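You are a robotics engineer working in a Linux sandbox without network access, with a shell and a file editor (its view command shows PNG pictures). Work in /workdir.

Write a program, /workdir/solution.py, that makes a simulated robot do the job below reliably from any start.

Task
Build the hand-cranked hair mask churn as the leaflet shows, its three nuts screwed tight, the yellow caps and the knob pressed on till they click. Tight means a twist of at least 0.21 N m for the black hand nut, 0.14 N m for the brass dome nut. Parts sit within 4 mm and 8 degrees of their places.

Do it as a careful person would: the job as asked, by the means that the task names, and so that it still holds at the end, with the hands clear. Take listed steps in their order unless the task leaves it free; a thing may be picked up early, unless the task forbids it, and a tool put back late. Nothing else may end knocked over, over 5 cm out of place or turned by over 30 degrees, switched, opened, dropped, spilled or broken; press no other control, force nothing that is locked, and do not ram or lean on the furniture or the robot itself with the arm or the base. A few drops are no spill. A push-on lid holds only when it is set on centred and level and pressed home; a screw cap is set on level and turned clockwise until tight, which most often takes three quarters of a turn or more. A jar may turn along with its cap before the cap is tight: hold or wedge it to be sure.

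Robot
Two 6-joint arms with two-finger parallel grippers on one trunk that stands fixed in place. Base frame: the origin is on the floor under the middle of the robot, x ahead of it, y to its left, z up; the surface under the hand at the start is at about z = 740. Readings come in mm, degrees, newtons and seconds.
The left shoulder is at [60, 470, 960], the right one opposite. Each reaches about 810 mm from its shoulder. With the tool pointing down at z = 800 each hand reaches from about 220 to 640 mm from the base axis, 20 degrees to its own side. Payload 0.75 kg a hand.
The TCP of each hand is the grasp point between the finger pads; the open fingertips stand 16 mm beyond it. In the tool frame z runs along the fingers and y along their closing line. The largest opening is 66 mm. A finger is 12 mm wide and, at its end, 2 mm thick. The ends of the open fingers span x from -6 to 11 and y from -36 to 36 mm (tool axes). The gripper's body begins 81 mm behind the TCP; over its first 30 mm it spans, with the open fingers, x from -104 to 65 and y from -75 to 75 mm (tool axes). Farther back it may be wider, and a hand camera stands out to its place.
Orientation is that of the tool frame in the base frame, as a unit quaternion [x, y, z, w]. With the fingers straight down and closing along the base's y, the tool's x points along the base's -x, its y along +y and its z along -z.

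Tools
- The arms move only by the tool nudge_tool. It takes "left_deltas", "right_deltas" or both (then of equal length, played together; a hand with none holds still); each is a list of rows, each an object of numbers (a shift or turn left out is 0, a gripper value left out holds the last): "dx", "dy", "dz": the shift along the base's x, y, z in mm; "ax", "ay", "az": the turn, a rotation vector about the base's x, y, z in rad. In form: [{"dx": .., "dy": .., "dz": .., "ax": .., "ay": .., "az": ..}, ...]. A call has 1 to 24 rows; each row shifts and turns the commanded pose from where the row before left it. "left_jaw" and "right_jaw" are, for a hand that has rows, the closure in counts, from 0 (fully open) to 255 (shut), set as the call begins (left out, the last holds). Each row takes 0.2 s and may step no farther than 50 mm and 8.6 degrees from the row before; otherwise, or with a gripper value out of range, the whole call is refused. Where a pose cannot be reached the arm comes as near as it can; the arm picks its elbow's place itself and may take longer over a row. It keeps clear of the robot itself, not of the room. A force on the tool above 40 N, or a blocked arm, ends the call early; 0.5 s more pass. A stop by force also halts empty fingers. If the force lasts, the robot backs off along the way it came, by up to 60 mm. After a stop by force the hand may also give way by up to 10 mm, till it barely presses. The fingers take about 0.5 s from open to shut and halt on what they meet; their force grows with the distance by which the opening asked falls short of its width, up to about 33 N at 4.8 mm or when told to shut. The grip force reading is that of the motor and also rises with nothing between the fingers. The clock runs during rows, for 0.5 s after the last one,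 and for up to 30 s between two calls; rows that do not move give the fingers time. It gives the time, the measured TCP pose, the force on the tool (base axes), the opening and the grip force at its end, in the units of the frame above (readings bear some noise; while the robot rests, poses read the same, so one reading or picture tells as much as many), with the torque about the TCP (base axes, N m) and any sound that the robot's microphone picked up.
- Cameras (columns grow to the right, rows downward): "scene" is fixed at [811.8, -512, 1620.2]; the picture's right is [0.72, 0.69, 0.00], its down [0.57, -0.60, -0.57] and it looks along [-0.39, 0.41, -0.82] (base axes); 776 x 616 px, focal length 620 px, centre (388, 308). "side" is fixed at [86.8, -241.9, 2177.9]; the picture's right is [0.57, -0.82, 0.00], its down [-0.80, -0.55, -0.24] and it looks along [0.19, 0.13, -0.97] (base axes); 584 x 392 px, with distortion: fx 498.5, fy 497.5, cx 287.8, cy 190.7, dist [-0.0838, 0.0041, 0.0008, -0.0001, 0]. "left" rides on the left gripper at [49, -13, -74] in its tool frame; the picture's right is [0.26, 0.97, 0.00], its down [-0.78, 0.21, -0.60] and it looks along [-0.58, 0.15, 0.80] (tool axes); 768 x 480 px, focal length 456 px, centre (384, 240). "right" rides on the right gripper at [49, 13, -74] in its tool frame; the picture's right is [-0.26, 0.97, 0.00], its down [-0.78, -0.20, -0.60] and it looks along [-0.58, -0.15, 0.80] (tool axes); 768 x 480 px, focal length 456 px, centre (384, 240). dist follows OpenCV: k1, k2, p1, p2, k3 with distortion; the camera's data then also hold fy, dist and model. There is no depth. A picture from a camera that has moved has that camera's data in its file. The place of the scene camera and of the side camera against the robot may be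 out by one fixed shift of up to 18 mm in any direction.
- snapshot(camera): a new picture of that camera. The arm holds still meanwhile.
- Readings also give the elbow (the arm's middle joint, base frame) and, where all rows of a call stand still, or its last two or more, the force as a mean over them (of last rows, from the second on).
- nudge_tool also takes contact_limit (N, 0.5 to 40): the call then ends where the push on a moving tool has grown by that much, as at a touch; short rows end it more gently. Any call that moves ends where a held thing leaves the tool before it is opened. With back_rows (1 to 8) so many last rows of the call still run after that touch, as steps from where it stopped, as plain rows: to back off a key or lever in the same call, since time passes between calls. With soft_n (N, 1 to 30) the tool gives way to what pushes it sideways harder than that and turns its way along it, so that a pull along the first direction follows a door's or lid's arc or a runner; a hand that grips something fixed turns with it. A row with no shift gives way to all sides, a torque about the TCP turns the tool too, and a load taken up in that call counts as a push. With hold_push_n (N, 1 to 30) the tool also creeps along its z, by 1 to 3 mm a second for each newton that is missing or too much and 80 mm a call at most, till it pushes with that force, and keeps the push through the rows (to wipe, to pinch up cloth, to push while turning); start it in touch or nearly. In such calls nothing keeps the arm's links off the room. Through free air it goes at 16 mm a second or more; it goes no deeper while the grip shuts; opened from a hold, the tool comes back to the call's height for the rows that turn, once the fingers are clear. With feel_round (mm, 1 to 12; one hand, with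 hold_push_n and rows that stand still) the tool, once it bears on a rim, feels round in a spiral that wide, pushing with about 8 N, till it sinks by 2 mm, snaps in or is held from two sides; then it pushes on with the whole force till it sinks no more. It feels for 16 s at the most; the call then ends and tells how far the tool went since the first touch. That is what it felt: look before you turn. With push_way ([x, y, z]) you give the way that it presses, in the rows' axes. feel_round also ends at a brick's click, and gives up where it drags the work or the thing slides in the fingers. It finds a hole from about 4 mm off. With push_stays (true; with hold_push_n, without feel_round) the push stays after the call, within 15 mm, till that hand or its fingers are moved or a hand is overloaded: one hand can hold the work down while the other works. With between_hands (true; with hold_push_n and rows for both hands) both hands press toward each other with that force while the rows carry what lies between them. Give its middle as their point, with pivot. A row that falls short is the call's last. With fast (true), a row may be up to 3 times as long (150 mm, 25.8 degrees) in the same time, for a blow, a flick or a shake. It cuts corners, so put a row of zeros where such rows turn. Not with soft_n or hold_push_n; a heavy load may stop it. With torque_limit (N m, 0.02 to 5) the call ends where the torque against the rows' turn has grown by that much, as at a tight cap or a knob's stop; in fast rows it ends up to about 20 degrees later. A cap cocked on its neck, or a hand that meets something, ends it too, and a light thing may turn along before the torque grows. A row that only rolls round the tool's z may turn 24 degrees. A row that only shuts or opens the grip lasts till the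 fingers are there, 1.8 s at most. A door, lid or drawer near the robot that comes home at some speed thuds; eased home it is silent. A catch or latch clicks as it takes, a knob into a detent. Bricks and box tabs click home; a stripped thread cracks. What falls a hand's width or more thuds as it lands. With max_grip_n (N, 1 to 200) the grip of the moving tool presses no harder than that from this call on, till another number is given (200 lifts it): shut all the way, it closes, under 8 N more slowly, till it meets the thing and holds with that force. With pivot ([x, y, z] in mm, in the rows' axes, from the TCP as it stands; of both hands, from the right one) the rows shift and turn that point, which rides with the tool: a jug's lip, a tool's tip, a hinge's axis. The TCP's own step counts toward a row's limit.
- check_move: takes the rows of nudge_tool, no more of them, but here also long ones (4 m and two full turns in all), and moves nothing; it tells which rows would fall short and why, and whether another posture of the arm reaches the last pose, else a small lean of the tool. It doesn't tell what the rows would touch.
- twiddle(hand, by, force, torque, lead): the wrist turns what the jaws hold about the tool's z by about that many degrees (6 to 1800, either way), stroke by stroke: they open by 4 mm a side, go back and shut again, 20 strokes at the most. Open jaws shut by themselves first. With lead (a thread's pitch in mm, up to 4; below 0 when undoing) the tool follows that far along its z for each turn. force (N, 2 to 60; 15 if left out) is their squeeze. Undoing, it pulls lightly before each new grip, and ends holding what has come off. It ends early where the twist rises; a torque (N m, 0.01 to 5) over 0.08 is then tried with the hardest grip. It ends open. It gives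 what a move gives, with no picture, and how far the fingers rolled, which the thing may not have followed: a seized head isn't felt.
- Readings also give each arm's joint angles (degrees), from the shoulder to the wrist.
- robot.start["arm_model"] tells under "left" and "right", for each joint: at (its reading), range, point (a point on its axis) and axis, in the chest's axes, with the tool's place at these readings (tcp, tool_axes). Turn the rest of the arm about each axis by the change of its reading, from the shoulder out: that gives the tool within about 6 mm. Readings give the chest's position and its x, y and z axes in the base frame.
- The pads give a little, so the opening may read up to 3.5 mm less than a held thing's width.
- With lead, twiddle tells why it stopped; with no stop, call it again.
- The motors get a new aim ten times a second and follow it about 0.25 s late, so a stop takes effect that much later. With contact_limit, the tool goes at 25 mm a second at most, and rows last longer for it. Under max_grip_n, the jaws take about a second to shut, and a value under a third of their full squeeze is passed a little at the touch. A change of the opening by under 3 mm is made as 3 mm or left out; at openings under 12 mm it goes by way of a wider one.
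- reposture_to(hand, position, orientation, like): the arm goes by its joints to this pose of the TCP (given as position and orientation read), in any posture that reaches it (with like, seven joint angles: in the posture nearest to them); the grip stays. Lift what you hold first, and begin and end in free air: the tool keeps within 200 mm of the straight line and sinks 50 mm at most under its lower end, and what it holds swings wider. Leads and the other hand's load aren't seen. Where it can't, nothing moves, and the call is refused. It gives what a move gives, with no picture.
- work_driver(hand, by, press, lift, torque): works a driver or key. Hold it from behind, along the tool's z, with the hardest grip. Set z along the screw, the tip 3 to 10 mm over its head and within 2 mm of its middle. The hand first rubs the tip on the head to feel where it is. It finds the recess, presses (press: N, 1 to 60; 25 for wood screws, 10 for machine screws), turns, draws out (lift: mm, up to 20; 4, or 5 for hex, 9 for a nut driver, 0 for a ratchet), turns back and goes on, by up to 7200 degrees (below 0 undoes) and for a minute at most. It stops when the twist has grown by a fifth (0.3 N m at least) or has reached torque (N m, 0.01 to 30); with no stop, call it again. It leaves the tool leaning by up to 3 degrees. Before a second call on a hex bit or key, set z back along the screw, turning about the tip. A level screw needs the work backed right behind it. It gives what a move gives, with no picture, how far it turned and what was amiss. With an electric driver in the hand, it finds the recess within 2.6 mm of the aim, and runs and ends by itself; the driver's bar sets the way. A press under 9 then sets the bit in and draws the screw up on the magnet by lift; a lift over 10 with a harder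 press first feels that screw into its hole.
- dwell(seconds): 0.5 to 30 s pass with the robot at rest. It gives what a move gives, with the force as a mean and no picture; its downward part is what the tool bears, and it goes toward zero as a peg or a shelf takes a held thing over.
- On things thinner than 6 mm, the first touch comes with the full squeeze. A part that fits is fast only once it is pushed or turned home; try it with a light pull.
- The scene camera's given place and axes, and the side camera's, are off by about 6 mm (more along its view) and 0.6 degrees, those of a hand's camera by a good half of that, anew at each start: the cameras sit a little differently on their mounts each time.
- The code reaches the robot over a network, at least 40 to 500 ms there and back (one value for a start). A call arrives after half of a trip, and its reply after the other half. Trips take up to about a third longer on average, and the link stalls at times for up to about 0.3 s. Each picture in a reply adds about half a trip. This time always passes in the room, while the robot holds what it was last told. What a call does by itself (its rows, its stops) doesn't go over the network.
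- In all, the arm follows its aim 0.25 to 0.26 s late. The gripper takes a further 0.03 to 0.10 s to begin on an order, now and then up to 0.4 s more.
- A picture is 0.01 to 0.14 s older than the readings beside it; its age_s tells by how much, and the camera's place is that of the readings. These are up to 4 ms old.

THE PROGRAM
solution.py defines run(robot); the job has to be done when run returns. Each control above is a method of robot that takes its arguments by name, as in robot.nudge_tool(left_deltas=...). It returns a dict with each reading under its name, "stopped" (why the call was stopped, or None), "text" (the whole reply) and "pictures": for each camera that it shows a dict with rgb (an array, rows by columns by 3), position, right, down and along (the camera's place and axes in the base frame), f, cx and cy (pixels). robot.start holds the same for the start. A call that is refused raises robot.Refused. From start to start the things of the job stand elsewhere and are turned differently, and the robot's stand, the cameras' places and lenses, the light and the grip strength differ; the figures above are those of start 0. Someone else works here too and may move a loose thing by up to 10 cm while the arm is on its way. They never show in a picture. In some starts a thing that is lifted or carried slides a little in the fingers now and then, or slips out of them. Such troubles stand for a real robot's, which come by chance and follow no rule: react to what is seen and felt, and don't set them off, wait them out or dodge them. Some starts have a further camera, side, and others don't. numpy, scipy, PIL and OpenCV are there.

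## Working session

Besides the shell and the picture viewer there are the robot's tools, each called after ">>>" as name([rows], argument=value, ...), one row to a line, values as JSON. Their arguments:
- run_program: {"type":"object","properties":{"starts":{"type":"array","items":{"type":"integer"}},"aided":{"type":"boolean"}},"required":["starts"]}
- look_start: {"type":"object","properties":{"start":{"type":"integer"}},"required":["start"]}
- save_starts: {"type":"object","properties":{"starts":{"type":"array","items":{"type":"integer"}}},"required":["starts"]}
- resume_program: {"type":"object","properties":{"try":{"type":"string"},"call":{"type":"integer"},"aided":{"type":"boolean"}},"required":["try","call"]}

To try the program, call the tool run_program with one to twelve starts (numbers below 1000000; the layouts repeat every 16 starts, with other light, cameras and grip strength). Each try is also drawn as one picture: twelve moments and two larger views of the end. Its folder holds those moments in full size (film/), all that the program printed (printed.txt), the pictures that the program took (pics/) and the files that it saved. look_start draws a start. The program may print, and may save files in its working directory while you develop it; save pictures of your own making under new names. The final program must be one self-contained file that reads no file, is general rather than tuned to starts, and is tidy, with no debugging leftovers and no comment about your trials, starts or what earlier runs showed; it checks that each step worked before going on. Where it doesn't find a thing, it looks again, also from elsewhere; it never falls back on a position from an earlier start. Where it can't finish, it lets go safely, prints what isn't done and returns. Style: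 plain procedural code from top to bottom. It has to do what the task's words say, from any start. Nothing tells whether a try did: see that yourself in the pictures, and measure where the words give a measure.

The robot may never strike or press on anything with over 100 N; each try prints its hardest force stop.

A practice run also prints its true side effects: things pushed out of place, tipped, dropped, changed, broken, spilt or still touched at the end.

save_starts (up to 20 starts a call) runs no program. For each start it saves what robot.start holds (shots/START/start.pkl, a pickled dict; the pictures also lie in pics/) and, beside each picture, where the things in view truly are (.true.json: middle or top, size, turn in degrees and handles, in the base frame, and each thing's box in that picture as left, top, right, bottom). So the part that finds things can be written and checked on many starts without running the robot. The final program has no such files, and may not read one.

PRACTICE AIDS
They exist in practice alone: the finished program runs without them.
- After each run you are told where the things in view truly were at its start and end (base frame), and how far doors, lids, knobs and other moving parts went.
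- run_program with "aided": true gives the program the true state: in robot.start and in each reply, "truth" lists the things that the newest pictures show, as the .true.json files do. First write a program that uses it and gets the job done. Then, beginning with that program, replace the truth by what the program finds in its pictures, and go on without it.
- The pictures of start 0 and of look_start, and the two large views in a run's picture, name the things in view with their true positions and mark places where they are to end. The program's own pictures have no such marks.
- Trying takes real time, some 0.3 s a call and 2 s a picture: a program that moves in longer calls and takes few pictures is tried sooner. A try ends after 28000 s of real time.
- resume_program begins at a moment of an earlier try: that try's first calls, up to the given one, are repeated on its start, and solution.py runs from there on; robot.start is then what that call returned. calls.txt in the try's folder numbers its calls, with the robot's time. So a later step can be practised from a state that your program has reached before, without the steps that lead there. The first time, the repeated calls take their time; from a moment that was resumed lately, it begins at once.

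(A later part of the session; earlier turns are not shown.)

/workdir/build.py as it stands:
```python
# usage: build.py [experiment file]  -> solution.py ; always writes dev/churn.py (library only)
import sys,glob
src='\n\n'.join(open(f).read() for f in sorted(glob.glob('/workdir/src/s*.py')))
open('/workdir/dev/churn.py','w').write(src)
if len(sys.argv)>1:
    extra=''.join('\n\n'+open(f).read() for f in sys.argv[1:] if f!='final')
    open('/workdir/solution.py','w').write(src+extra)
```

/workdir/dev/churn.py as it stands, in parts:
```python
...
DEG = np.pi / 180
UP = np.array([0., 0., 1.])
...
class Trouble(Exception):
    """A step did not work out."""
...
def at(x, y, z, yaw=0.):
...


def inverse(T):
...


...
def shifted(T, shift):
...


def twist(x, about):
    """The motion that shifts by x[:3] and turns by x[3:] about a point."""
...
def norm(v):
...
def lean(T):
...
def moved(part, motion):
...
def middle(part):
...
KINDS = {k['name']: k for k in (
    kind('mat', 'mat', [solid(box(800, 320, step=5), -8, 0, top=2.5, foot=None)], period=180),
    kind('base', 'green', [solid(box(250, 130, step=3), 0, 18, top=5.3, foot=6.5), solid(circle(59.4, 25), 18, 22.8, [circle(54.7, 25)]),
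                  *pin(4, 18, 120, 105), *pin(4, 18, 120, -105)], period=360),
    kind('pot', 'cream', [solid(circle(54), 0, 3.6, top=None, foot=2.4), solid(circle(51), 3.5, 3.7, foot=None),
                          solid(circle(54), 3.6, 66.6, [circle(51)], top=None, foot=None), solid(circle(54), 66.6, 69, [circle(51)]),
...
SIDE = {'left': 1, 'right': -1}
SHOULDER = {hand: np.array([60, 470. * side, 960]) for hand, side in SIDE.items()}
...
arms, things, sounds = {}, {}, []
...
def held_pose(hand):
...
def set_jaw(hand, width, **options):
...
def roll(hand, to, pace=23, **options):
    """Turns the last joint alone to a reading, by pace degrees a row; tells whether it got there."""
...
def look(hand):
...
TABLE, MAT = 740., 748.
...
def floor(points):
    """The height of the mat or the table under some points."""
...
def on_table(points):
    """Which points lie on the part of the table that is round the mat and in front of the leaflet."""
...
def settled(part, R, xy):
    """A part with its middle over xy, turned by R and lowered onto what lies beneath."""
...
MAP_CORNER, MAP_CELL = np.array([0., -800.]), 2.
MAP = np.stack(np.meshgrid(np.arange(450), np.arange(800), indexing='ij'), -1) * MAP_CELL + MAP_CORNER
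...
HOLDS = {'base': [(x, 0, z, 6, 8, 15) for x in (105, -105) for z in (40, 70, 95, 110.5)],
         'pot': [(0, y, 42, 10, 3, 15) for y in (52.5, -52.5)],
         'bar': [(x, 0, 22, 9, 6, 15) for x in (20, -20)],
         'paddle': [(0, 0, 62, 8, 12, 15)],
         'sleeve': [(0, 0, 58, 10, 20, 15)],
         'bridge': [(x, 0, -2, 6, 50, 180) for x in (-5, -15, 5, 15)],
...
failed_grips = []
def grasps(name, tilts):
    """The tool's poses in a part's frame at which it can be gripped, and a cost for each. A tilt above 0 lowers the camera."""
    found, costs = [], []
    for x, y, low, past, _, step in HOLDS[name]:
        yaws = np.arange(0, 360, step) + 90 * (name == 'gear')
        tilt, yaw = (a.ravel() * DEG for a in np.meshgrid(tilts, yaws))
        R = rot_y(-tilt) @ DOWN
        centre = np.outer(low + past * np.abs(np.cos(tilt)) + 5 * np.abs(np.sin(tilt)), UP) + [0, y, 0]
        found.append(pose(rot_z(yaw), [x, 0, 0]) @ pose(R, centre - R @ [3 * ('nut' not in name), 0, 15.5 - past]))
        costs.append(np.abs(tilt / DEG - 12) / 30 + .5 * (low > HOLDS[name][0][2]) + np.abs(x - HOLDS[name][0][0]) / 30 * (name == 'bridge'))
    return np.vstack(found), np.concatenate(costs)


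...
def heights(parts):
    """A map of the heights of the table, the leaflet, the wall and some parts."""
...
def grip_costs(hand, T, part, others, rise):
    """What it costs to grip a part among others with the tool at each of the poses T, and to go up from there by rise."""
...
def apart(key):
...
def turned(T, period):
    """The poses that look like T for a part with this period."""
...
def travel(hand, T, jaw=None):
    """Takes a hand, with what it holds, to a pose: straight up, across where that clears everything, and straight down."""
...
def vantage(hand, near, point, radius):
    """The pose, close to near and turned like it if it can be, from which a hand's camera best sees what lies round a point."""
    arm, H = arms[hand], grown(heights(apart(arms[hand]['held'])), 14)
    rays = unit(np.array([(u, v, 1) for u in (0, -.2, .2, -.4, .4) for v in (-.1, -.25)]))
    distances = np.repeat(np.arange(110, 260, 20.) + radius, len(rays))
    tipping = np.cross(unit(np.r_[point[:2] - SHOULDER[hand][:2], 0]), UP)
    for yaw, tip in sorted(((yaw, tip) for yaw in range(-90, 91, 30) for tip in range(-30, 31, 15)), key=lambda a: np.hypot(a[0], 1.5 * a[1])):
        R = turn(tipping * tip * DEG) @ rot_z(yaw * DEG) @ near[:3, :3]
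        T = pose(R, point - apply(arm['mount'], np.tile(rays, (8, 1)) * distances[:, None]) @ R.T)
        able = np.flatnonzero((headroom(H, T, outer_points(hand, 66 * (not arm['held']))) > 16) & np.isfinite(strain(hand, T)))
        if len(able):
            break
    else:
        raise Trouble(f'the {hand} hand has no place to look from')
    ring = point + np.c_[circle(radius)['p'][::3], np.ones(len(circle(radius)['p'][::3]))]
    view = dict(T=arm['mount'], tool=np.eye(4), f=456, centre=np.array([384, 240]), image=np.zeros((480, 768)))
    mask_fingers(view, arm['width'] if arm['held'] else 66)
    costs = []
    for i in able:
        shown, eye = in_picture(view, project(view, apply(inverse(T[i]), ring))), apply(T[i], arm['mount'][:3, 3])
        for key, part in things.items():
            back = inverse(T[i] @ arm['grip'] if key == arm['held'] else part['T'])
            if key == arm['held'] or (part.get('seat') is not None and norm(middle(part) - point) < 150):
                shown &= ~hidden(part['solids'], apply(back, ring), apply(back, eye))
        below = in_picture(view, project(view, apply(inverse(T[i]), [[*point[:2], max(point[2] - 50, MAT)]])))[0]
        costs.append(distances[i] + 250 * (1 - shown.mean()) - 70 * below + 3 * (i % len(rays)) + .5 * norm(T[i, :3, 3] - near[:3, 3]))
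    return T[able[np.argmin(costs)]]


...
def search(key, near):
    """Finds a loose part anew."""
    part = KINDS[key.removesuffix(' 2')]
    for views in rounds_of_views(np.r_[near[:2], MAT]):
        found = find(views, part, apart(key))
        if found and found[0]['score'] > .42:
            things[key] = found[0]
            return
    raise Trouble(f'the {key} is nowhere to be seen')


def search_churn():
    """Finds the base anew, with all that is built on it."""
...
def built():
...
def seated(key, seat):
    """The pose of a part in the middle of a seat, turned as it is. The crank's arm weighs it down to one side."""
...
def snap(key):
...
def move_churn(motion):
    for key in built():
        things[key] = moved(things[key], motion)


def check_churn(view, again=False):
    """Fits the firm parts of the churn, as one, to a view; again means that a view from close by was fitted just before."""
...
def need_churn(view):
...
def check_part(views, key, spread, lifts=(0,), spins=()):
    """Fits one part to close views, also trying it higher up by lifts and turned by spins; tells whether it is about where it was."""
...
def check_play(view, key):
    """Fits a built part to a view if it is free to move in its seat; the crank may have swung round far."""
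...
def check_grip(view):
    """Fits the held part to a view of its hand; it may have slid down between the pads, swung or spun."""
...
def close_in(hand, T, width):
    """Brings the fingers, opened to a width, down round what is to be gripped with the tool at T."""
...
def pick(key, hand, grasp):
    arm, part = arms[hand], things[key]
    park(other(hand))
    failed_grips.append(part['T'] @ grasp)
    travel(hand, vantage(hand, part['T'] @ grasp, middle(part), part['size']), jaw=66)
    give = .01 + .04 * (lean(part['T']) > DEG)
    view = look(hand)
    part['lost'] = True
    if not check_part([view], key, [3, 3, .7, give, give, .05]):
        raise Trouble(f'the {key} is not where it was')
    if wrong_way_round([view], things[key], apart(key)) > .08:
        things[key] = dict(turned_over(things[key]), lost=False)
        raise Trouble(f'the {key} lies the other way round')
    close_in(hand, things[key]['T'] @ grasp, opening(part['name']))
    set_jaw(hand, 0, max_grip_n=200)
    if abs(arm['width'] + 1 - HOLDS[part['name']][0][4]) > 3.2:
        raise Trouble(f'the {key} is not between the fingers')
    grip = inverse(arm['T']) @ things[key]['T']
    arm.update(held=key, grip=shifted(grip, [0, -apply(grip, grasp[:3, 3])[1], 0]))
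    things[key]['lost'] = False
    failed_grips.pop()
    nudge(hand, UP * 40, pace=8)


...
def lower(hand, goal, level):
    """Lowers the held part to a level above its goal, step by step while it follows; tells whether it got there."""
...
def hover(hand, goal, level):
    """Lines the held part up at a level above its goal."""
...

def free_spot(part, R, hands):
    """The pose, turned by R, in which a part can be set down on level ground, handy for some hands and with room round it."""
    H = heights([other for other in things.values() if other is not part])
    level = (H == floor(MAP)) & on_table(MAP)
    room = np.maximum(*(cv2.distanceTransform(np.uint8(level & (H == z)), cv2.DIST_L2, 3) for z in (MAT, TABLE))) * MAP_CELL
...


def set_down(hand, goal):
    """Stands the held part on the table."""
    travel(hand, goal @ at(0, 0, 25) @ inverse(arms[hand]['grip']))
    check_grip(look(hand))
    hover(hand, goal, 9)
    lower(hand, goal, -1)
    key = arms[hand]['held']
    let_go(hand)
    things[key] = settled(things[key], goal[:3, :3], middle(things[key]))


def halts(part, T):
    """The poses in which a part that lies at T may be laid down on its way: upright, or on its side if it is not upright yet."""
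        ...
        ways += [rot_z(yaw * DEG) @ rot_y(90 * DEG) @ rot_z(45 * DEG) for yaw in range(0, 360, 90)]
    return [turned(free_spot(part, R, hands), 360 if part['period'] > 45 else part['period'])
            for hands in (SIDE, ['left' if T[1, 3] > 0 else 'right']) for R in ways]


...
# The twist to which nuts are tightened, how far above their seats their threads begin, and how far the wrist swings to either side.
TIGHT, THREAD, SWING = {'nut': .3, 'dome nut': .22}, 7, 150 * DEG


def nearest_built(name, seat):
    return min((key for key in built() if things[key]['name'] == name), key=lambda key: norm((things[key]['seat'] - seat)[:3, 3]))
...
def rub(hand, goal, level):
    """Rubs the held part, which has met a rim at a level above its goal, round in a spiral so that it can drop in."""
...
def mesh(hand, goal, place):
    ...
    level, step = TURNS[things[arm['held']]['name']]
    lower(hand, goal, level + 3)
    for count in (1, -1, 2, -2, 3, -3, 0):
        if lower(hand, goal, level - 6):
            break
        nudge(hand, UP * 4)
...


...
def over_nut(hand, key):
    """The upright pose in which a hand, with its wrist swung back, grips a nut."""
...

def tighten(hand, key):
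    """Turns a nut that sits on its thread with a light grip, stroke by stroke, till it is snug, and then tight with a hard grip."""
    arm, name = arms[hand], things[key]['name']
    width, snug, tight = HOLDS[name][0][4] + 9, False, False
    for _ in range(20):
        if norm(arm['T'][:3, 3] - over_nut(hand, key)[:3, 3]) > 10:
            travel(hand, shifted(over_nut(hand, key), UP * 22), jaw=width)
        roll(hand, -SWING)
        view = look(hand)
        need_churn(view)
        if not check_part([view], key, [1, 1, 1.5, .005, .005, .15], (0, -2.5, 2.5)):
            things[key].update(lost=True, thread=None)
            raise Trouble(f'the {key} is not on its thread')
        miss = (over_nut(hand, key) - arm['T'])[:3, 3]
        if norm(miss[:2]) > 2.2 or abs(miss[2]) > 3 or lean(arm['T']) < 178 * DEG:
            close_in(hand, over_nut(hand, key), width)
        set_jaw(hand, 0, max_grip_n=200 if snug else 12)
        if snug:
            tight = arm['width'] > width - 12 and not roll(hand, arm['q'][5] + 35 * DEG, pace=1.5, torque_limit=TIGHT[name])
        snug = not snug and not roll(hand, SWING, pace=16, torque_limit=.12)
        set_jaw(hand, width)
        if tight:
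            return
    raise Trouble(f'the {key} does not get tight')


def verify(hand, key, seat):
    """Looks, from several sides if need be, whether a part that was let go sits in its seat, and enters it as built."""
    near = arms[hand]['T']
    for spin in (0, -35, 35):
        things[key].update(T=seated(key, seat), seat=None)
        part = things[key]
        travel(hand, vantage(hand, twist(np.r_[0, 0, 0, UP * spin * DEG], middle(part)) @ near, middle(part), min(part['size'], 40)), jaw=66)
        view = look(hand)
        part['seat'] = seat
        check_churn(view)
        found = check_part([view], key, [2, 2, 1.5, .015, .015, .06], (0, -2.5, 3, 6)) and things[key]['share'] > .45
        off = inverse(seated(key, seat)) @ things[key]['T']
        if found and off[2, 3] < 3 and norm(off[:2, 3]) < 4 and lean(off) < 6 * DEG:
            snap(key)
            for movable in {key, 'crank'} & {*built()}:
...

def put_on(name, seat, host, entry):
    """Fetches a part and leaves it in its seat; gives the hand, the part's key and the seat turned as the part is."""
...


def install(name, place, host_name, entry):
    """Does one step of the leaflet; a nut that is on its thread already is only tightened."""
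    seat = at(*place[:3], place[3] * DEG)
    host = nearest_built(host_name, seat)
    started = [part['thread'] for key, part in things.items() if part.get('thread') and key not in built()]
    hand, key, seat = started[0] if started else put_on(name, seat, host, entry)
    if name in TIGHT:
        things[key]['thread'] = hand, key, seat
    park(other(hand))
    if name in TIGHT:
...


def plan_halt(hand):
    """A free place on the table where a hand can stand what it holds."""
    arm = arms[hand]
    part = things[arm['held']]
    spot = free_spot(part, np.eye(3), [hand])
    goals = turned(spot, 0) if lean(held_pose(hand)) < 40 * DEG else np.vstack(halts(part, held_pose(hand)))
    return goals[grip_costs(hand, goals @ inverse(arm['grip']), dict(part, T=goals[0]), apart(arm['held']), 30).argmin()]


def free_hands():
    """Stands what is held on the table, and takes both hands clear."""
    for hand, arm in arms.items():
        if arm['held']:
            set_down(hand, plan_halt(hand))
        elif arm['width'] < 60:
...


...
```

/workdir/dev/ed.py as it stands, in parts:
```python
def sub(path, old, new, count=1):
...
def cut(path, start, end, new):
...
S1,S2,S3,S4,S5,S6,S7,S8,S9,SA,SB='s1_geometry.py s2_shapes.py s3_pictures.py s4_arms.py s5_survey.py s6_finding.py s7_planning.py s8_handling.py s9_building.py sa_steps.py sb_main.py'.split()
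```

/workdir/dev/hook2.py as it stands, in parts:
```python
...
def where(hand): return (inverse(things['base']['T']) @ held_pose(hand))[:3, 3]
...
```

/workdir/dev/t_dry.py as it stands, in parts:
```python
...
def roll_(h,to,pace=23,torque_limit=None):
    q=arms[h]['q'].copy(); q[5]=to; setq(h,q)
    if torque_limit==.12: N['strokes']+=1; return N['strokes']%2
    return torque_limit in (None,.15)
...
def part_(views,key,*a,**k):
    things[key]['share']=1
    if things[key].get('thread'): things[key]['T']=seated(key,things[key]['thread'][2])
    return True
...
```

View /tmp/a.png

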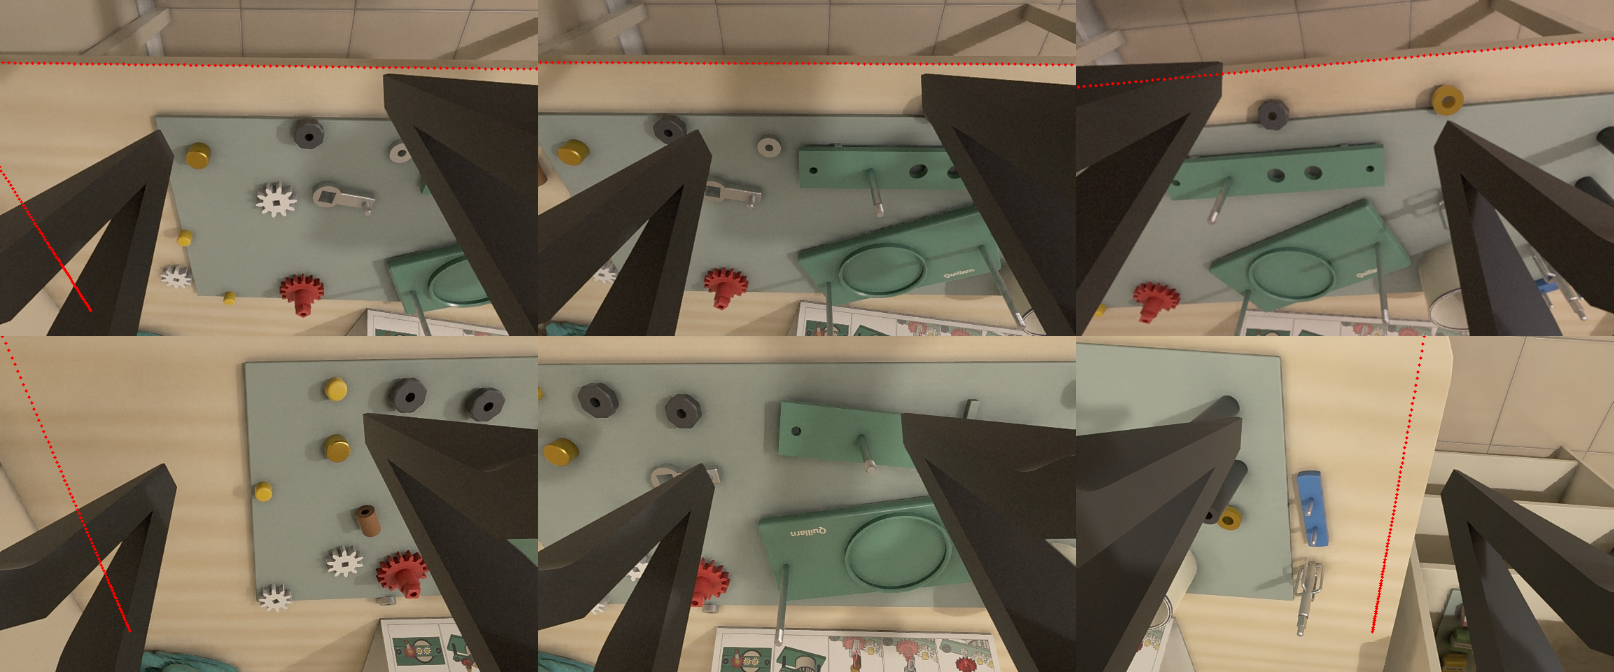

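```bash
cd /workdir/dev; export OMP_NUM_THREADS=1; cat > /tmp/e4.py <<'E'
import sys; sys.path.insert(0,'/workdir/dev')
from ed import *
cut(S8,'def free_spot(','def set_down(','''def free_spots(part, R, hands):
    """The pose, turned by R, in which a part is best set down, handy for some hands and with room round it; none if there is no room."""
    H = heights([other for other in things.values() if other is not part])
    level = (H == floor(MAP)) & on_table(MAP)
    room = np.maximum(*(cv2.distanceTransform(np.uint8(level & (H == z)), cv2.DIST_L2, 3) for z in (MAT, TABLE))) * MAP_CELL
    roomy = room > norm((part['skin'] - part['middle']) @ R[:2].T).max() + 5
    if part['name'] == 'bridge' or not roomy.any():
        return []
    around = cv2.distanceTransform(np.uint8(H <= MAT + 1), cv2.DIST_L2, 3) * MAP_CELL
    remote = np.max([norm(MAP - SHOULDER[hand][:2]) for hand in hands], 0)
    cost = (np.maximum(np.abs(remote - 420), 40) + np.maximum(310 - MAP[..., 0], 0) - 1.5 * np.minimum(around, 45) +
            .05 * norm(MAP - middle(part)[:2]) + (H == TABLE) * (15 if R[2, 2] > .5 else 150))
    return [settled(part, R, MAP[roomy][cost[roomy].argmin()])['T']]


''')
sub(S8,'''    return [turned(free_spot(part, R, hands), 360 if part['period'] > 45 else part['period'])
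            for hands in (SIDE, ['left' if T[1, 3] > 0 else 'right']) for R in ways]''','''    return [turned(spot, 360 if part['period'] > 45 else part['period'])
            for hands in (SIDE, ['left' if T[1, 3] > 0 else 'right']) for R in ways for spot in free_spots(part, R, hands)]''')
cut(SA,'def plan_halt(','def free_hands','''def plan_halt(hand):
    """A free place on the table where a hand can lay down what it holds, or else the place that it came from."""
    arm = arms[hand]
    part = things[arm['held']]
    upright = [turned(spot, 0) for spot in free_spots(part, np.eye(3), [hand])]
    goals = upright if lean(held_pose(hand)) < 40 * DEG else halts(part, held_pose(hand))
    for goal in map(np.vstack, [goals] * bool(goals)):
        costs = grip_costs(hand, goal @ inverse(arm['grip']), dict(part, T=goal[0]), apart(arm['held']), 30)
        if costs.min() < np.inf:
            return goal[costs.argmin()]
    return part['home']


''')
sub(SA,'''    for goal in map(np.vstack, [goals] * bool(goals)):
        costs = grip_costs(hand, goal @ inverse(arm['grip']), dict(part, T=goal[0]), apart(arm['held']), 30)
        if costs.min() < np.inf:
            return goal[costs.argmin()]
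    return part['home']
''','''    goals = np.vstack([*goals, [part['home']]])
    costs = grip_costs(hand, goals @ inverse(arm['grip']), dict(part, T=goals[0]), apart(arm['held']), 30)
    return goals[np.r_[costs[:-1], 100].argmin()]
''')
sub(S8,"    things[key]['lost'] = False\n    failed_grips.pop()","    things[key].update(lost=False, home=things[key]['T'])\n    failed_grips.pop()")
sub(S8,'''    travel(hand, goal @ at(0, 0, 25) @ inverse(arms[hand]['grip']))
    check_grip(look(hand))
    hover(hand, goal, 9)
    lower(hand, goal, -1)
    key = arms[hand]['held']
''','''    key = arms[hand]['held']
    travel(hand, shifted(goal, 25 * UP) @ inverse(arms[hand]['grip']))
    check_grip(look(hand))
    hover(hand, goal, 9)
    lower(hand, goal, -1)
''')
sub(S7,"""        centre = np.outer(low + past * np.abs(np.cos(tilt)) + 5 * np.abs(np.sin(tilt)), UP) + [0, y, 0]
""","""        rise, tall = past * np.abs(np.cos(tilt)) + 5 * np.abs(np.sin(tilt)), KINDS[name]['height']
        centre = np.outer(np.where((np.abs(tilt) > 100 * DEG) & (tall < 20), tall - rise - 1.5, low + rise), UP) + [0, y, 0]
""")
sub(S8,'''    for key in built():
        things[key] = moved(things[key], motion)''','''    for key, part in things.items():
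        if key in built() or part.get('placed'):
            things[key] = moved(part, motion)''')
cut(SA,'def tighten(','def put_on(','''def tighten(hand, key):
    """Turns a nut that sits on its thread with a light grip, stroke by stroke, till it is snug, and then tight with a hard grip."""
    arm, name = arms[hand], things[key]['name']
    width, snug, tight = HOLDS[name][0][4] + 9, False, False
    for _ in range(24):
        if norm((over_nut(hand, key) - arm['T'])[:3, 3] / [3.5, 3.5, 10]) > 1:
            travel(hand, shifted(over_nut(hand, key), UP * 22), jaw=width)
        roll(hand, -SWING)
        view = look(hand)
        need_churn(view)
        if not check_part([view], key, [1, 1, 1.5, .005, .005, .15], (0, -2.5, 2.5)):
            things[key]['lost'] = True
            raise Trouble(f'the {key} is not on its thread')
        miss = (over_nut(hand, key) - arm['T'])[:3, 3]
        if norm(miss[:2]) > 2.2 or not -4 < miss[2] < 3 or lean(arm['T']) < 178 * DEG:
            close_in(hand, over_nut(hand, key), width)
        set_jaw(hand, 0, max_grip_n=200 if snug else RUNNING[name][0])
        if snug:
            tight = arm['width'] > width - 12 and not roll(hand, arm['q'][5] + 35 * DEG, pace=1.5, torque_limit=TIGHT[name])
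        nearly = (inverse(things['base']['T']) @ things[key]['T'] - things[key]['placed'][2])[2, 3] < .5
        snug = not snug and not roll(hand, 0 if nearly else SWING, pace=10 if nearly else 16, torque_limit=RUNNING[name][1])
        set_jaw(hand, width)
        if tight:
            return
    raise Trouble(f'the {key} does not get tight')


def verify(hand, key, seat):
    """Looks, from several sides if need be, whether a part that was let go sits in its seat, and enters it as built."""
    near, seen = arms[hand]['T'], None
    for spin in (0, -35, 35):
        things[key].update(T=seated(key, seat), seat=None)
        part = things[key]
        travel(hand, vantage(hand, twist(np.r_[0, 0, 0, UP * spin * DEG], middle(part)) @ near, middle(part), min(part['size'], 40)), jaw=66)
        view = look(hand)
        part['seat'] = seat
        check_churn(view)
        if check_part([view], key, [2, 2, 1.5, .015, .015, .06], (0, -2.5, 3, 6)) and things[key]['share'] > .45:
            seen = things[key]['T']
            off = inverse(seated(key, seat)) @ seen
            if off[2, 3] < 3 and norm(off[:2, 3]) < 4 and lean(off) < 6 * DEG:
                snap(key)
                for movable in {key, 'crank'} & {*built()}:
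                    check_play(view, movable)
                return
    things[key].update(lost=seen is None, seat=None)
    if seen is not None:
        things[key].update(T=seen, placed=things[key]['placed'] if part['name'] in TIGHT else None)
    raise Trouble(f'the {key} does not sit in its place')


''')
sub(SA,'''    started = [part['thread'] for key, part in things.items() if part.get('thread') and key not in built()]
    hand, key, seat = started[0] if started else put_on(name, seat, host, entry)
    if name in TIGHT:
        things[key]['thread'] = hand, key, seat
''','''    started = [part['placed'] for key, part in things.items() if part.get('placed') and key not in built()]
    hand, key, seat = started[0] if started else put_on(name, seat, host, entry)
    things[key]['placed'] = hand, key, seat
''')
sub(SA,'''"""Does one step of the leaflet; a nut that is on its thread already is only tightened."""''','''"""Does one step of the leaflet; a part that was placed in an earlier attempt is only tightened and looked at."""''')
sub(S8,'''    """Finds a loose part anew."""''','''    """Finds a loose part anew; one that was placed on the churn and shows nowhere else is taken to be there still."""''')
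sub(S8,'''            things[key] = found[0]
            return
''','''            things[key] = found[0]
            return
    if things.get(key, {}).get('placed'):
        things[key]['lost'] = False
        return
''')
sub(SA,'''TIGHT, THREAD, SWING = {'nut': .3, 'dome nut': .22}, 7, 150 * DEG
''','''TIGHT, THREAD, SWING = {'nut': .3, 'dome nut': .22}, 7, 150 * DEG
# The light grip with which nuts are run down, and the twist at which they count as snug.
RUNNING = {'nut': (12, .12), 'dome nut': (19, .1)}
''')
sub(SA,'''    lower(hand, goal, level + 3)
''','''    lower(hand, goal, level + 3)
    if arm['held'] != 'big gear' and not lower(hand, goal, level - 6):
        rub(hand, goal, level)
''')
E
python3 /tmp/e4.py; python3 ../build.py; sed -i "s/get('thread'): things\[key\]\['T'\]=seated(key,things\[key\]\['thread'\]\[2\])/get('placed'): things[key]['T']=seated(key,things[key]['placed'][2])/; s/if torque_limit==.12:/if torque_limit in (.12,.1):/" t_dry.py; sed -n '/^def hover/,/^def let_go/p;/^def height/,/^def fitting/p' churn.py
(python3 t_dry.py 3 32 > /tmp/d1.txt 2>&1 &) ; python3 t_dry.py 13 34 > /tmp/d2.txt 2>&1; sleep 100; cat /tmp/d1.txt /tmp/d2.txt | cut -c1-1100
```

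```text
def heights(parts):
    """A map of the heights of the table, the leaflet, the wall and some parts."""
    if 'mat' not in things:
        return np.full(MAP.shape[:2], MAT + 122, np.float32)
    x, y = np.moveaxis(MAP - things['mat']['T'][:2, 3], -1, 0)
    H = np.where((x > 260) | (x < -230), TABLE + 50, floor(MAP))
    H = np.where((x > 195) & (np.abs(y) < 270), TABLE + 30 + 1.3 * (x - 195), H)
    H = np.float32(np.where(y < -622, 2000, np.where(MAP[..., 0] < SHELF[0] + 30, SHELF[1] + 30, H)))
    shapes = []
    for part in (*parts, dict(HOLDERS, T=things['mat']['T'])):
        for s in part['solids'] * (part['name'] != 'mat'):
            rim = s['rod'] if 'rod' in s else [np.r_[p, z] for p in s['outline']['p'][::2] for z in (s['z0'], s['z1'])]
            points = apply(part['T'], np.array(rim))
            shapes.append((points[:, 2].max(), points, 'rod' in s or any(hole.get('r', 0) > 30 for hole in s['holes'])))
    drawn = np.zeros_like(H)
    for top, points, hollow in sorted(shapes, key=lambda shape: shape[0]):
        hull = cv2.convexHull(np.int32((points[:, 1::-1] - MAP_CORNER[::-1]) / MAP_CELL * 16))
        if hollow:
            cv2.polylines(drawn, [hull], True, top, 1, shift=4)
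        else:
            cv2.fillConvexPoly(drawn, hull, top, shift=4)
    return np.maximum(H, drawn)


def grown(H, margin):
    size = 2 * round(margin / MAP_CELL) + 1
    return cv2.dilate(H, cv2.getStructuringElement(cv2.MORPH_ELLIPSE, (size, size)))


def headroom(H, T, points):
    """For each pose, how far the lowest of some points that ride with it lies above a map of heights."""
    W = apply(T, points)
    return (W[..., 2] - H[cells(W)]).min(-1)


def strain(hand, T, reach=REACH):
    """How awkward tool poses are for an arm; infinite where it cannot take them."""
    q = joints_for(hand, T) / DEG
    wrist = norm(apply(inverse(arms[hand]['stand']) @ T, [0, 0, -HAND]) - SHOULDER[hand])
    clear = (norm(np.maximum(apply(T, GUARDS[:, :3])[..., ::2] - SHELF, 0)) > GUARDS[:, 3]).all(-1)
    able = (clear & (wrist < reach) & (wrist > 230) & (q[..., 1] < 67) & (q[..., 2] < 160) & (np.abs(q[..., 3]) < 115) &
            (q[..., 4] > 14) & (q[..., 4] < 118) & (np.abs(q[..., 5]) < 162) & (T[..., 2, 2] < -.05))
    cost = ((np.maximum(wrist - 535, 0) / 35) ** 2 + (q[..., 3] / 70) ** 2 + (q[..., 5] / 110) ** 2 +
            (np.maximum(45 - q[..., 4], 0) / 20) ** 2)
    return np.where(able, cost, np.inf)


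def grip_costs(hand, T, part, others, rise):
    """What it costs to grip a part among others with the tool at each of the poses T, and to go up from there by rise."""
    _, first, same = np.unique(np.round(T.reshape(-1, 16) @ np.sqrt(np.arange(16)), 5), return_index=True, return_inverse=True)
    T = T[first]
    cost = np.maximum(strain(hand, T), strain(hand, shifted(T, UP * rise), REACH + 8) - 1.5)
    for failed in failed_grips:
        cost += 3 * (norm(T[:, :3, 3] - failed[:3, 3]) < 25) * ((T[:, :3, :3] * failed[:3, :3]).sum((1, 2)) > 2.7)
    able = np.flatnonzero(np.isfinite(cost))
    fingers = np.vstack(finger_corners(CLAW, opening(part['name'])))
    around, every = heights(others), heights([*others, part])
    for H, points, least, penalty in ((grown(every, 2), fingers, 0, np.inf), (grown(every, 8), BODY, 5, np.inf),
                                      (grown(around, 5), fingers, -.1, 1.), (grown(around, 16), BODY, 14, .7)):
        for batch in np.array_split(able, len(able) // 400 + 1):
            cost[batch] += np.where(headroom(H, T[batch], points) < least, penalty, 0)
        able = able[np.isfinite(cost[able])]
    return cost[same]


def apart(key):
    return [part for name, part in things.items() if name != key]


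def turned(T, period):
    """The poses that look like T for a part with this period."""
    return T @ pose(rot_z(np.arange(0, 360, period or 15) * DEG), np.zeros(3))


def plan_grip(key, start, goals, rise, tilts=TILTS):
    """The cost, hand and grasp that best take a part from its pose start to one of some goals, and that goal."""
    part, best = things[key], (np.inf,)
    G, own = grasps(part['name'], tilts)
    for hand in SIDE:
        cost = own + grip_costs(hand, start @ G, dict(part, T=start), apart(key), 50)
        able = np.flatnonzero(np.isfinite(cost))
        if len(able):
            T = (goals[:, None] @ G[able]).reshape(-1, 4, 4)
            total = cost[able] + 1.5 * grip_costs(hand, T, dict(part, T=goals[0]), apart(key), rise).reshape(len(goals), -1)
            i, j = np.unravel_index(total.argmin(), total.shape)
            best = min(best, (total[i, j], hand, G[able[j]], goals[i]), key=lambda plan: plan[0])
    return best


def outer_points(hand, width=0):
    """Points on the outside of a hand, opened at least to a width, and of what it holds, in the tool's frame."""
    arm = arms[hand]
    points = [BODY, *finger_corners(CLAW[::3], max(arm['width'], width))]
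    if arm['held']:
        points.append(apply(arm['grip'], thinned(np.vstack([things[arm['held']]['skin'] * [1, k, 1] for k in (1, .6, .2)]), 4)))
    return np.vstack(points)


def ways(hand, start, end):
    """The ways between two poses, the shortest first: how far they rise at either end, and the poses that they pass between."""
    found = []
    for up, down in np.ndindex(7, 7):
        ends = [shifted(start, UP * up * 25), shifted(end, UP * down * 25)]
        top = max(T[2, 3] for T in ends)
        near = [shifted(T, 120 * unit((SHOULDER[hand] - T[:3, 3]) * [1, 1, 0]) + UP * (top - T[2, 3])) for T in ends]
        able = np.isfinite(strain(hand, np.array(ends + near), REACH + 9)) | [up == 0, down == 0, False, False]
        found += [(up + down + cost, up, down, [ends[0], *detour, ends[1]]) for cost, detour, usable in (
            (0, [], True), (4, near[:1], able[2]), (4, near[1:], able[3]), (5, [shifted(PARK[hand], [70, -200 * SIDE[hand], 0])], True),
            (7, near, able[2] and able[3])) if usable and able[0] and able[1]]
    return [way[1:] for way in sorted(found, key=lambda way: way[0])]


def clearest_way(hand, T, points):
    """The shortest way to a pose on which some points of a hand keep well clear of everything, or else the clearest way."""
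    tops, choice = heights(apart(arms[hand]['held'])), ways(hand, arms[hand]['T'], T)
    for margin in (14, 6):
        H, best = grown(tops, margin), (0, None)
        for way in choice:
            q = joints_for(hand, np.array(way[2]))
            samples = np.vstack([np.linspace(a, b, int(np.abs(b - a).max() / (2.5 * DEG)) + 2) for a, b in zip(q, q[1:])])
            room = headroom(H, np.array([tool_at(hand, sample) for sample in samples]), points).min()
            if room > 16:
                return way
            best = max(best, (room, way), key=lambda found: found[0])
        if best[1]:
            return best[1]
    raise Trouble(f'the {hand} hand has no clear way')


def travel(hand, T, jaw=None):
    """Takes a hand, with what it holds, to a pose: straight up, across where that clears everything, and straight down."""
    held = arms[hand]['held']
    up, down, poses = clearest_way(hand, T, outer_points(hand, jaw or 0))
    if up:
        go(hand, poses[0], pace=20)
    path = list(joints_for(hand, np.array(poses[1:]))) + straight(hand, poses[-1], T) * (down > 0)
    follow({hand: path}, pace=24 if held else 36, rest=1, jaw=None if held else jaw)


def park(hand):
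    if norm(arms[hand]['T'][:3, 3] - PARK[hand][:3, 3]) > 15:
        travel(hand, PARK[hand])


def other(hand):
    return 'left' if hand == 'right' else 'right'


def sighting(hand, point, yaw, distance, least):
    """The pose, leaning by least degrees or what the reach asks, from which a hand's camera sees a point from about a distance."""
    outwards = unit(np.r_[point[:2] - SHOULDER[hand][:2], 0])
    R = np.array([turn(np.cross(outwards, UP) * tilt * DEG) for tilt in range(least, 60, 5)]) @ rot_z(-SIDE[hand] * yaw * DEG) @ DOWN
    H = grown(heights(list(things.values())), 14)
    for more in (0, 30, 60):
        T = pose(R, point - R @ apply(MOUNT[hand], (distance + more) * unit(np.array([0, -.2, 1]))))
        able = np.flatnonzero((strain(hand, T) < 4) & (headroom(H, T, outer_points(hand, 66)) > 16))
        if len(able):
            return T[able[0]]
    return None


def vantage(hand, near, point, radius):
    """The pose, close to near and turned like it if it can be, from which a hand's camera best sees what lies round a point."""
    arm, H = arms[hand], grown(heights(apart(arms[hand]['held'])), 14)
    rays = unit(np.array([(u, v, 1) for u in (0, -.2, .2, -.4, .4) for v in (-.1, -.25)]))
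    distances = np.repeat(np.arange(110, 260, 20.) + radius, len(rays))
    tipping = np.cross(unit(np.r_[point[:2] - SHOULDER[hand][:2], 0]), UP)
    for yaw, tip in sorted(((yaw, tip) for yaw in range(-90, 91, 30) for tip in range(-30, 31, 15)), key=lambda a: np.hypot(a[0], 1.5 * a[1])):
        R = turn(tipping * tip * DEG) @ rot_z(yaw * DEG) @ near[:3, :3]
        T = pose(R, point - apply(arm['mount'], np.tile(rays, (8, 1)) * distances[:, None]) @ R.T)
        able = np.flatnonzero((headroom(H, T, outer_points(hand, 66 * (not arm['held']))) > 16) & np.isfinite(strain(hand, T)))
        if len(able):
            break
    else:
        raise Trouble(f'the {hand} hand has no place to look from')
    ring = point + np.c_[circle(radius)['p'][::3], np.ones(len(circle(radius)['p'][::3]))]
    view = dict(T=arm['mount'], tool=np.eye(4), f=456, centre=np.array([384, 240]), image=np.zeros((480, 768)))
    mask_fingers(view, arm['width'] if arm['held'] else 66)
    costs = []
    for i in able:
        shown, eye = in_picture(view, project(view, apply(inverse(T[i]), ring))), apply(T[i], arm['mount'][:3, 3])
        for key, part in things.items():
            back = inverse(T[i] @ arm['grip'] if key == arm['held'] else part['T'])
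            if key == arm['held'] or (part.get('seat') is not None and norm(middle(part) - point) < 150):
                shown &= ~hidden(part['solids'], apply(back, ring), apply(back, eye))
        below = in_picture(view, project(view, apply(inverse(T[i]), [[*point[:2], max(point[2] - 50, MAT)]])))[0]
        costs.append(distances[i] + 250 * (1 - shown.mean()) - 70 * below + 3 * (i % len(rays)) + .5 * norm(T[i, :3, 3] - near[:3, 3]))
    return T[able[np.argmin(costs)]]


# ---------------------------------------------------------------- looking round

# Points to look at, for the left hand and mirrored for the right, each with the tool's yaw in degrees.
SURVEY = ((330, 430, 15), (330, 270, 15), (330, 100, 15), (450, 20, -20), (500, 0, 100), (560, 120, 50), (570, 280, 15),
          (570, 440, 15), (440, 360, -50), (430, 230, 110))


def views_of(hand, sights, distance, least=0):
    views = []
    for point, yaw in sights:
        T = sighting(hand, point, yaw, distance, least)
        if T is not None:
            travel(hand, T, jaw=66)
            views.append(look(hand))
    return views


def table_sights(hand, yaw_by=0):
    return [(np.array([x, y * SIDE[hand], MAT]), yaw + yaw_by) for x, y, yaw in SURVEY]


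def survey():
    """Looks the table over with both hands, calibrates them and finds the parts."""
    views = []
    for hand in SIDE:
        park(hand)
    for hand in SIDE:
        own = views_of(hand, table_sights(hand), 320)
        park(hand)
        measure_mount(hand, own)
        for view in own:
            aim_view(view)
            mask_fingers(view, 66)
        measure_cast(hand, own)
        views += own
    things['mat'] = find_mat(views)
    for names in (('base', 'bridge'), ('pot', 'bar', 'big gear', 'sleeve'), ('knob', 'bush', 'cap', 'dome nut', 'nut', 'gear')):
        find_all(views, names)
        calibrate(views, [part for part in things.values() if lean(part['T']) < DEG], (6, 5, 4, 3, 2, 2, 1.5))
    find_all(views, ('crank', 'paddle', 'collar'))
    for hand, arm in arms.items():
        arm['T'] = tool_at(hand, arm['q'])
    for key in [name + ' 2' * k for name, part in KINDS.items() for k in range(part['count'])]:
        if key not in things:
            search(key, things['mat']['T'][:3, 3])
    things['base']['seat'] = np.eye(4)


def rounds_of_views(point):
    """Ever more views: first round a point, then of the whole table, then of the whole table from other sides."""
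    ring = [(point + [x, y, 0], yaw) for x, y, yaw in ((0, 0, 15), (-70, 0, 60), (0, 70, -30), (70, 0, 40), (0, -70, 0))]
    views = []
    for sights in ([ring, ring], map(table_sights, SIDE), [table_sights(hand, 35) for hand in SIDE]):
        for hand, own in zip(SIDE, sights):
            views += views_of(hand, [sight for sight in own if sight[0][1] * SIDE[hand] > -110], 290)
            park(hand)
        yield views


def search(key, near):
    """Finds a loose part anew; one that was placed on the churn and shows nowhere else is taken to be there still."""
    part = KINDS[key.removesuffix(' 2')]
    for views in rounds_of_views(np.r_[near[:2], MAT]):
        found = find(views, part, apart(key))
        if found and found[0]['score'] > .42:
            things[key] = found[0]
            return
    if things.get(key, {}).get('placed'):
        things[key]['lost'] = False
        return
    raise Trouble(f'the {key} is nowhere to be seen')


def search_churn():
    """Finds the base anew, with all that is built on it."""
    T, loose = things['base']['T'], [part for key, part in things.items() if key not in built()]
    for views in rounds_of_views(T[:3, 3]):
        for guess in find(views, KINDS['base'], loose, within=norm(GRID - T[:2, 3]) < 150):
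            start = at(*guess['T'][:2, 3], MAT, heading(T) + wrap(heading(guess['T']) - heading(T), np.pi)) @ inverse(T)
            motion, share, _, _ = fit(best_views(views, middle(guess), 4), [things[key] for key in built()], T[:3, 3],
                                      [5, 5, .5, .002, .002, .05], loose, start, (12, *CLOSE))
            if share > .4:
                move_churn(motion)
                things['base']['lost'] = False
                return
    raise Trouble('the churn is nowhere to be seen')


# ---------------------------------------------------------------- handling

CLOSE = (9, 7, 5, 3, 2, 1.5)
# How far the parts that are free to move in their seats may have shifted and turned there.
PLAY = {'bar': [1.5, 1.5, .1, .003, .003, .04], 'paddle': [1, 1, .1, .012, .012, .05], 'gear': [.7, .7, .1, .01, .01, .07],
        'cap': [.7, .7, .1, .01, .01, .01], 'big gear': [.4, .4, .1, .01, .01, .07], 'crank': [.6, .6, .4, .025, .025, .06],
        'knob': [1.5, 1.5, 1, .03, .03, .01]}


def built():
    return [key for key, part in things.items() if part.get('seat') is not None]


def seated(key, seat):
    """The pose of a part in the middle of a seat, turned as it is. The crank's arm weighs it down to one side."""
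    place = things['base']['T'] @ seat
    sag = 0 if key != 'crank' else 3 if 'dome nut' in built() else 7
    droop = twist(np.array([0, 0, 0, 0, sag * DEG, 0]), np.array([12, 0, 0]))
    return place @ at(0, 0, 0, heading(inverse(place) @ things[key]['T'])) @ droop


def snap(key):
    things[key]['T'] = seated(key, things[key]['seat'])


def move_churn(motion):
    for key, part in things.items():
        if key in built() or part.get('placed'):
            things[key] = moved(part, motion)


def check_churn(view, again=False):
    """Fits the firm parts of the churn, as one, to a view; again means that a view from close by was fitted just before."""
    T = things['base']['T']
    if not again:
        move_churn(at(*T[:2, 3], MAT, heading(T)) @ inverse(T))
    firm = [key for key in built() if things[key]['name'] not in PLAY]
    tries = [([.5, .5, .5, .001, .001, .002], CLOSE[2:])] if again else [([1.5, 1.5, 1.2, .003, .003, .007], CLOSE),
                                                                         ([7, 7, 1.2, .003, .003, .04], (30, 22, 16, 12, *CLOSE))]
    for spread, reaches in tries:
        motion, share, count, _ = fit([view], [things[key] for key in firm], view['tool'][:3, 3], spread,
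                                      [part for key, part in things.items() if key not in firm], reaches=reaches)
        if count > 25 and share > .42:
            move_churn(motion)
            return True
    return False


def need_churn(view):
    if not check_churn(view):
        things['base']['lost'] = True
        raise Trouble('the churn is not where it was')


def check_part(views, key, spread, lifts=(0,), spins=()):
    """Fits one part to close views, also trying it higher up by lifts and turned by spins; tells whether it is about where it was."""
    part, others = things[key], apart(key)
    guesses = [part] + [glide(views, moved(part, at(0, 0, lift)), others, 2 * spread[0])[1] for lift in lifts]
    guesses += [dict(part, T=part['T'] @ at(0, 0, 0, spin * DEG)) for spin in spins]
    fits = [refined(views, guess, others, spread, CLOSE) for guess in guesses]
    best = max(fits, key=lambda guess: guess['share'] + .03 * (guess is fits[0]))
    if best['share'] > .35:
        things[key] = best
    return best['share'] > .35


def check_play(view, key):
    """Fits a built part to a view if it is free to move in its seat; the crank may have swung round far."""
    name = things[key]['name']
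    if name == 'crank':
        snap(key)
    if name in PLAY:
        check_part([view], key, PLAY[name], spins=range(-36, 37, 6) if name == 'crank' else ())


def check_grip(view):
    """Fits the held part to a view of its hand; it may have slid down between the pads, swung or spun."""
    arm = arms[view['hand']]
    part, own, pads = things[arm['held']], [dict(view, T=arm['mount'])], np.array([3., 0, 10])
    down, axis = -view['tool'][2, :3] * [1, 0, 1], arm['grip'][:3, 2]
    swings, spins = (-.3, -.15, 0, .15, .3), (-.4, -.2, 0, .2, .4) if part['period'] else (0,)
    tries = ((0, .8, [(0, 0, 0)]), (.08, .5, [(slide, 0, 0) for slide in np.arange(1.5, min(25, part['height']), 1.5)]),
             (.14, .42, [(slide, swing, spin) for slide in (-4, 0, 4, 8) for swing in swings for spin in spins]))
    best = -1, arm['grip']
    for doubt, enough, slips in tries:
        for slide, swing, spin in slips:
            grip = twist(np.r_[slide * down, spin * axis + [0, swing, 0]], pads) @ arm['grip']
            motion, share, _, _ = fit(own, [dict(part, T=grip)], pads, [1.5, .5, 1.2, .01, .02 + .2 * doubt, .03 + .2 * doubt], reaches=CLOSE[1:])
            best = max(best, (share - doubt, motion @ grip), key=lambda guess: guess[0])
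        if best[0] > enough:
            break
    motion, share, _, _ = fit(own, [dict(part, T=best[1])], pads, [1, .5, 1, .01, .015, .02], reaches=CLOSE[2:])
    if share > .4:
        arm['grip'] = motion @ best[1]
    part['T'] = view['tool'] @ arm['grip']
    return share > .4


def close_in(hand, T, width):
    """Brings the fingers, opened to a width, down round what is to be gripped with the tool at T."""
    if norm((T - arms[hand]['T'])[:3, 3]) > 12:
        travel(hand, shifted(T, UP * 22), jaw=width)
    line_up(hand, shifted(T, UP * 9), -UP, np.zeros(3), 1.8, 1)
    nudge(hand, UP * (T[2, 3] - arms[hand]['T'][2, 3]), pace=4)


def pick(key, hand, grasp):
    arm, part = arms[hand], things[key]
    park(other(hand))
    failed_grips.append(part['T'] @ grasp)
    travel(hand, vantage(hand, part['T'] @ grasp, middle(part), part['size']), jaw=66)
    give = .01 + .04 * (lean(part['T']) > DEG)
    view = look(hand)
    part['lost'] = True
    if not check_part([view], key, [3, 3, .7, give, give, .05]):
        raise Trouble(f'the {key} is not where it was')
    if wrong_way_round([view], things[key], apart(key)) > .08:
        things[key] = dict(turned_over(things[key]), lost=False)
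        raise Trouble(f'the {key} lies the other way round')
    close_in(hand, things[key]['T'] @ grasp, opening(part['name']))
    set_jaw(hand, 0, max_grip_n=200)
    if abs(arm['width'] + 1 - HOLDS[part['name']][0][4]) > 3.2:
        raise Trouble(f'the {key} is not between the fingers')
    grip = inverse(arm['T']) @ things[key]['T']
    arm.update(held=key, grip=shifted(grip, [0, -apply(grip, grasp[:3, 3])[1], 0]))
    things[key].update(lost=False, home=things[key]['T'])
    failed_grips.pop()
    nudge(hand, UP * 40, pace=8)


def height(hand, goal):
    """How far the held part is above a goal."""
    return (inverse(goal) @ held_pose(hand))[2, 3]


def fitting_points(part):
def hover(hand, goal, level):
    """Lines the held part up at a level above its goal."""
    grip = arms[hand]['grip']
    points = apply(grip, fitting_points(things[arms[hand]['held']]))
    line_up(hand, goal @ at(0, 0, level) @ inverse(grip), -goal[:3, 2], points, .9, 2)


def let_go(hand):
3 3 [] 49 {'rows': 1333, 'calls': 183, 'strokes': 0} [512,40,-90] pot:L25 <<claw -56 line_up<close_in<slide_base<slide_>> [512,60,-90] bar:L20 pad:L20 <<claw -14 line_up<close_in<pick<pick_>> pad:L30 sle:L10 sle:L5 sle:R25 !!Trouble: no hand can bring the bridge to its place.@fetch<put_on<install !!Trouble: no hand can bring the bridge to its place.@fetch<put_on<install !!Trouble: no hand can bring the bridge to its place.@fetch<put_on<install !!Trouble: no hand can bring the bridge to its place.@fetch<put_on<install !!Trouble: no hand can bring the bridge to its place.@fetch<put_on<install !!Trouble: no hand can bring the bridge to its place.@fetch<put_on<install GAVE UP
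32 0 ['sleeve/0', 'bush 2/180', 'paddle/0'] 118 {'rows': 3867, 'calls': 531, 'strokes': 6} [466,-51,90] pot:L25 bar:L-25 pad:L35 pad:L25 sle:L10 sle:R10 sle:L15 bri:R15 [471,-23,100] nut:R-5 nut:L-0 nut:R-25 nut:R-0 col:R-30 bus:R25 bus:L-130 bus:L-50 <<claw -12 line_up<close_in<pick<pick_>> gea:R15 gea:R-35 cap:R25 cap:R30 big:R15 cra:R15 [467,-83,90] dom:R-35 dom:R-0 kno:R50
13 13 [] 80 {'rows': 4124, 'calls': 539, 'strokes': 6} [463,42,-90] pot:L15 bar:L20 pad:L20 pad:L20 sle:L5 sle:L-0 sle:R15 [463,-50,-90] bri:R10 nut:R-0 [460,-6,-90] nut:R-15 nut:L-0 col:R30 bus:L35 bus:R-40 <<claw -2 line_up<close_in<pick<pick_>> gea:R25 gea:R15 cap:R20 cap:R15 big:R10 big:L20 cra:R35 [456,70,-90] dom:R-0 dom:L-0 kno:R50
34 2 ['sleeve/0', 'knob/180', 'cap/0', 'gear 2/0', 'cap 2/180', 'nut/0', 'bush 2/0', 'collar/0', 'paddle/0'] 93 {'rows': 4094, 'calls': 557, 'strokes': 12} [456,-22,90] pot:L15 bar:L20 pad:L25 pad:L20 sle:L5 sle:R10 sle:L5 [464,78,90] bri:L10 nut:R5 nut:L-0 [452,14,90] nut:R-25 nut:R-0 col:R15 bus:L20 bus:L10 gea:R-35 gea:R10 gea:L15 cap:R25 cap:R-130 cap:R-50 big:R15 cra:R20 [452,-66,90] dom:R-0 kno:R-130 kno:R-50
```

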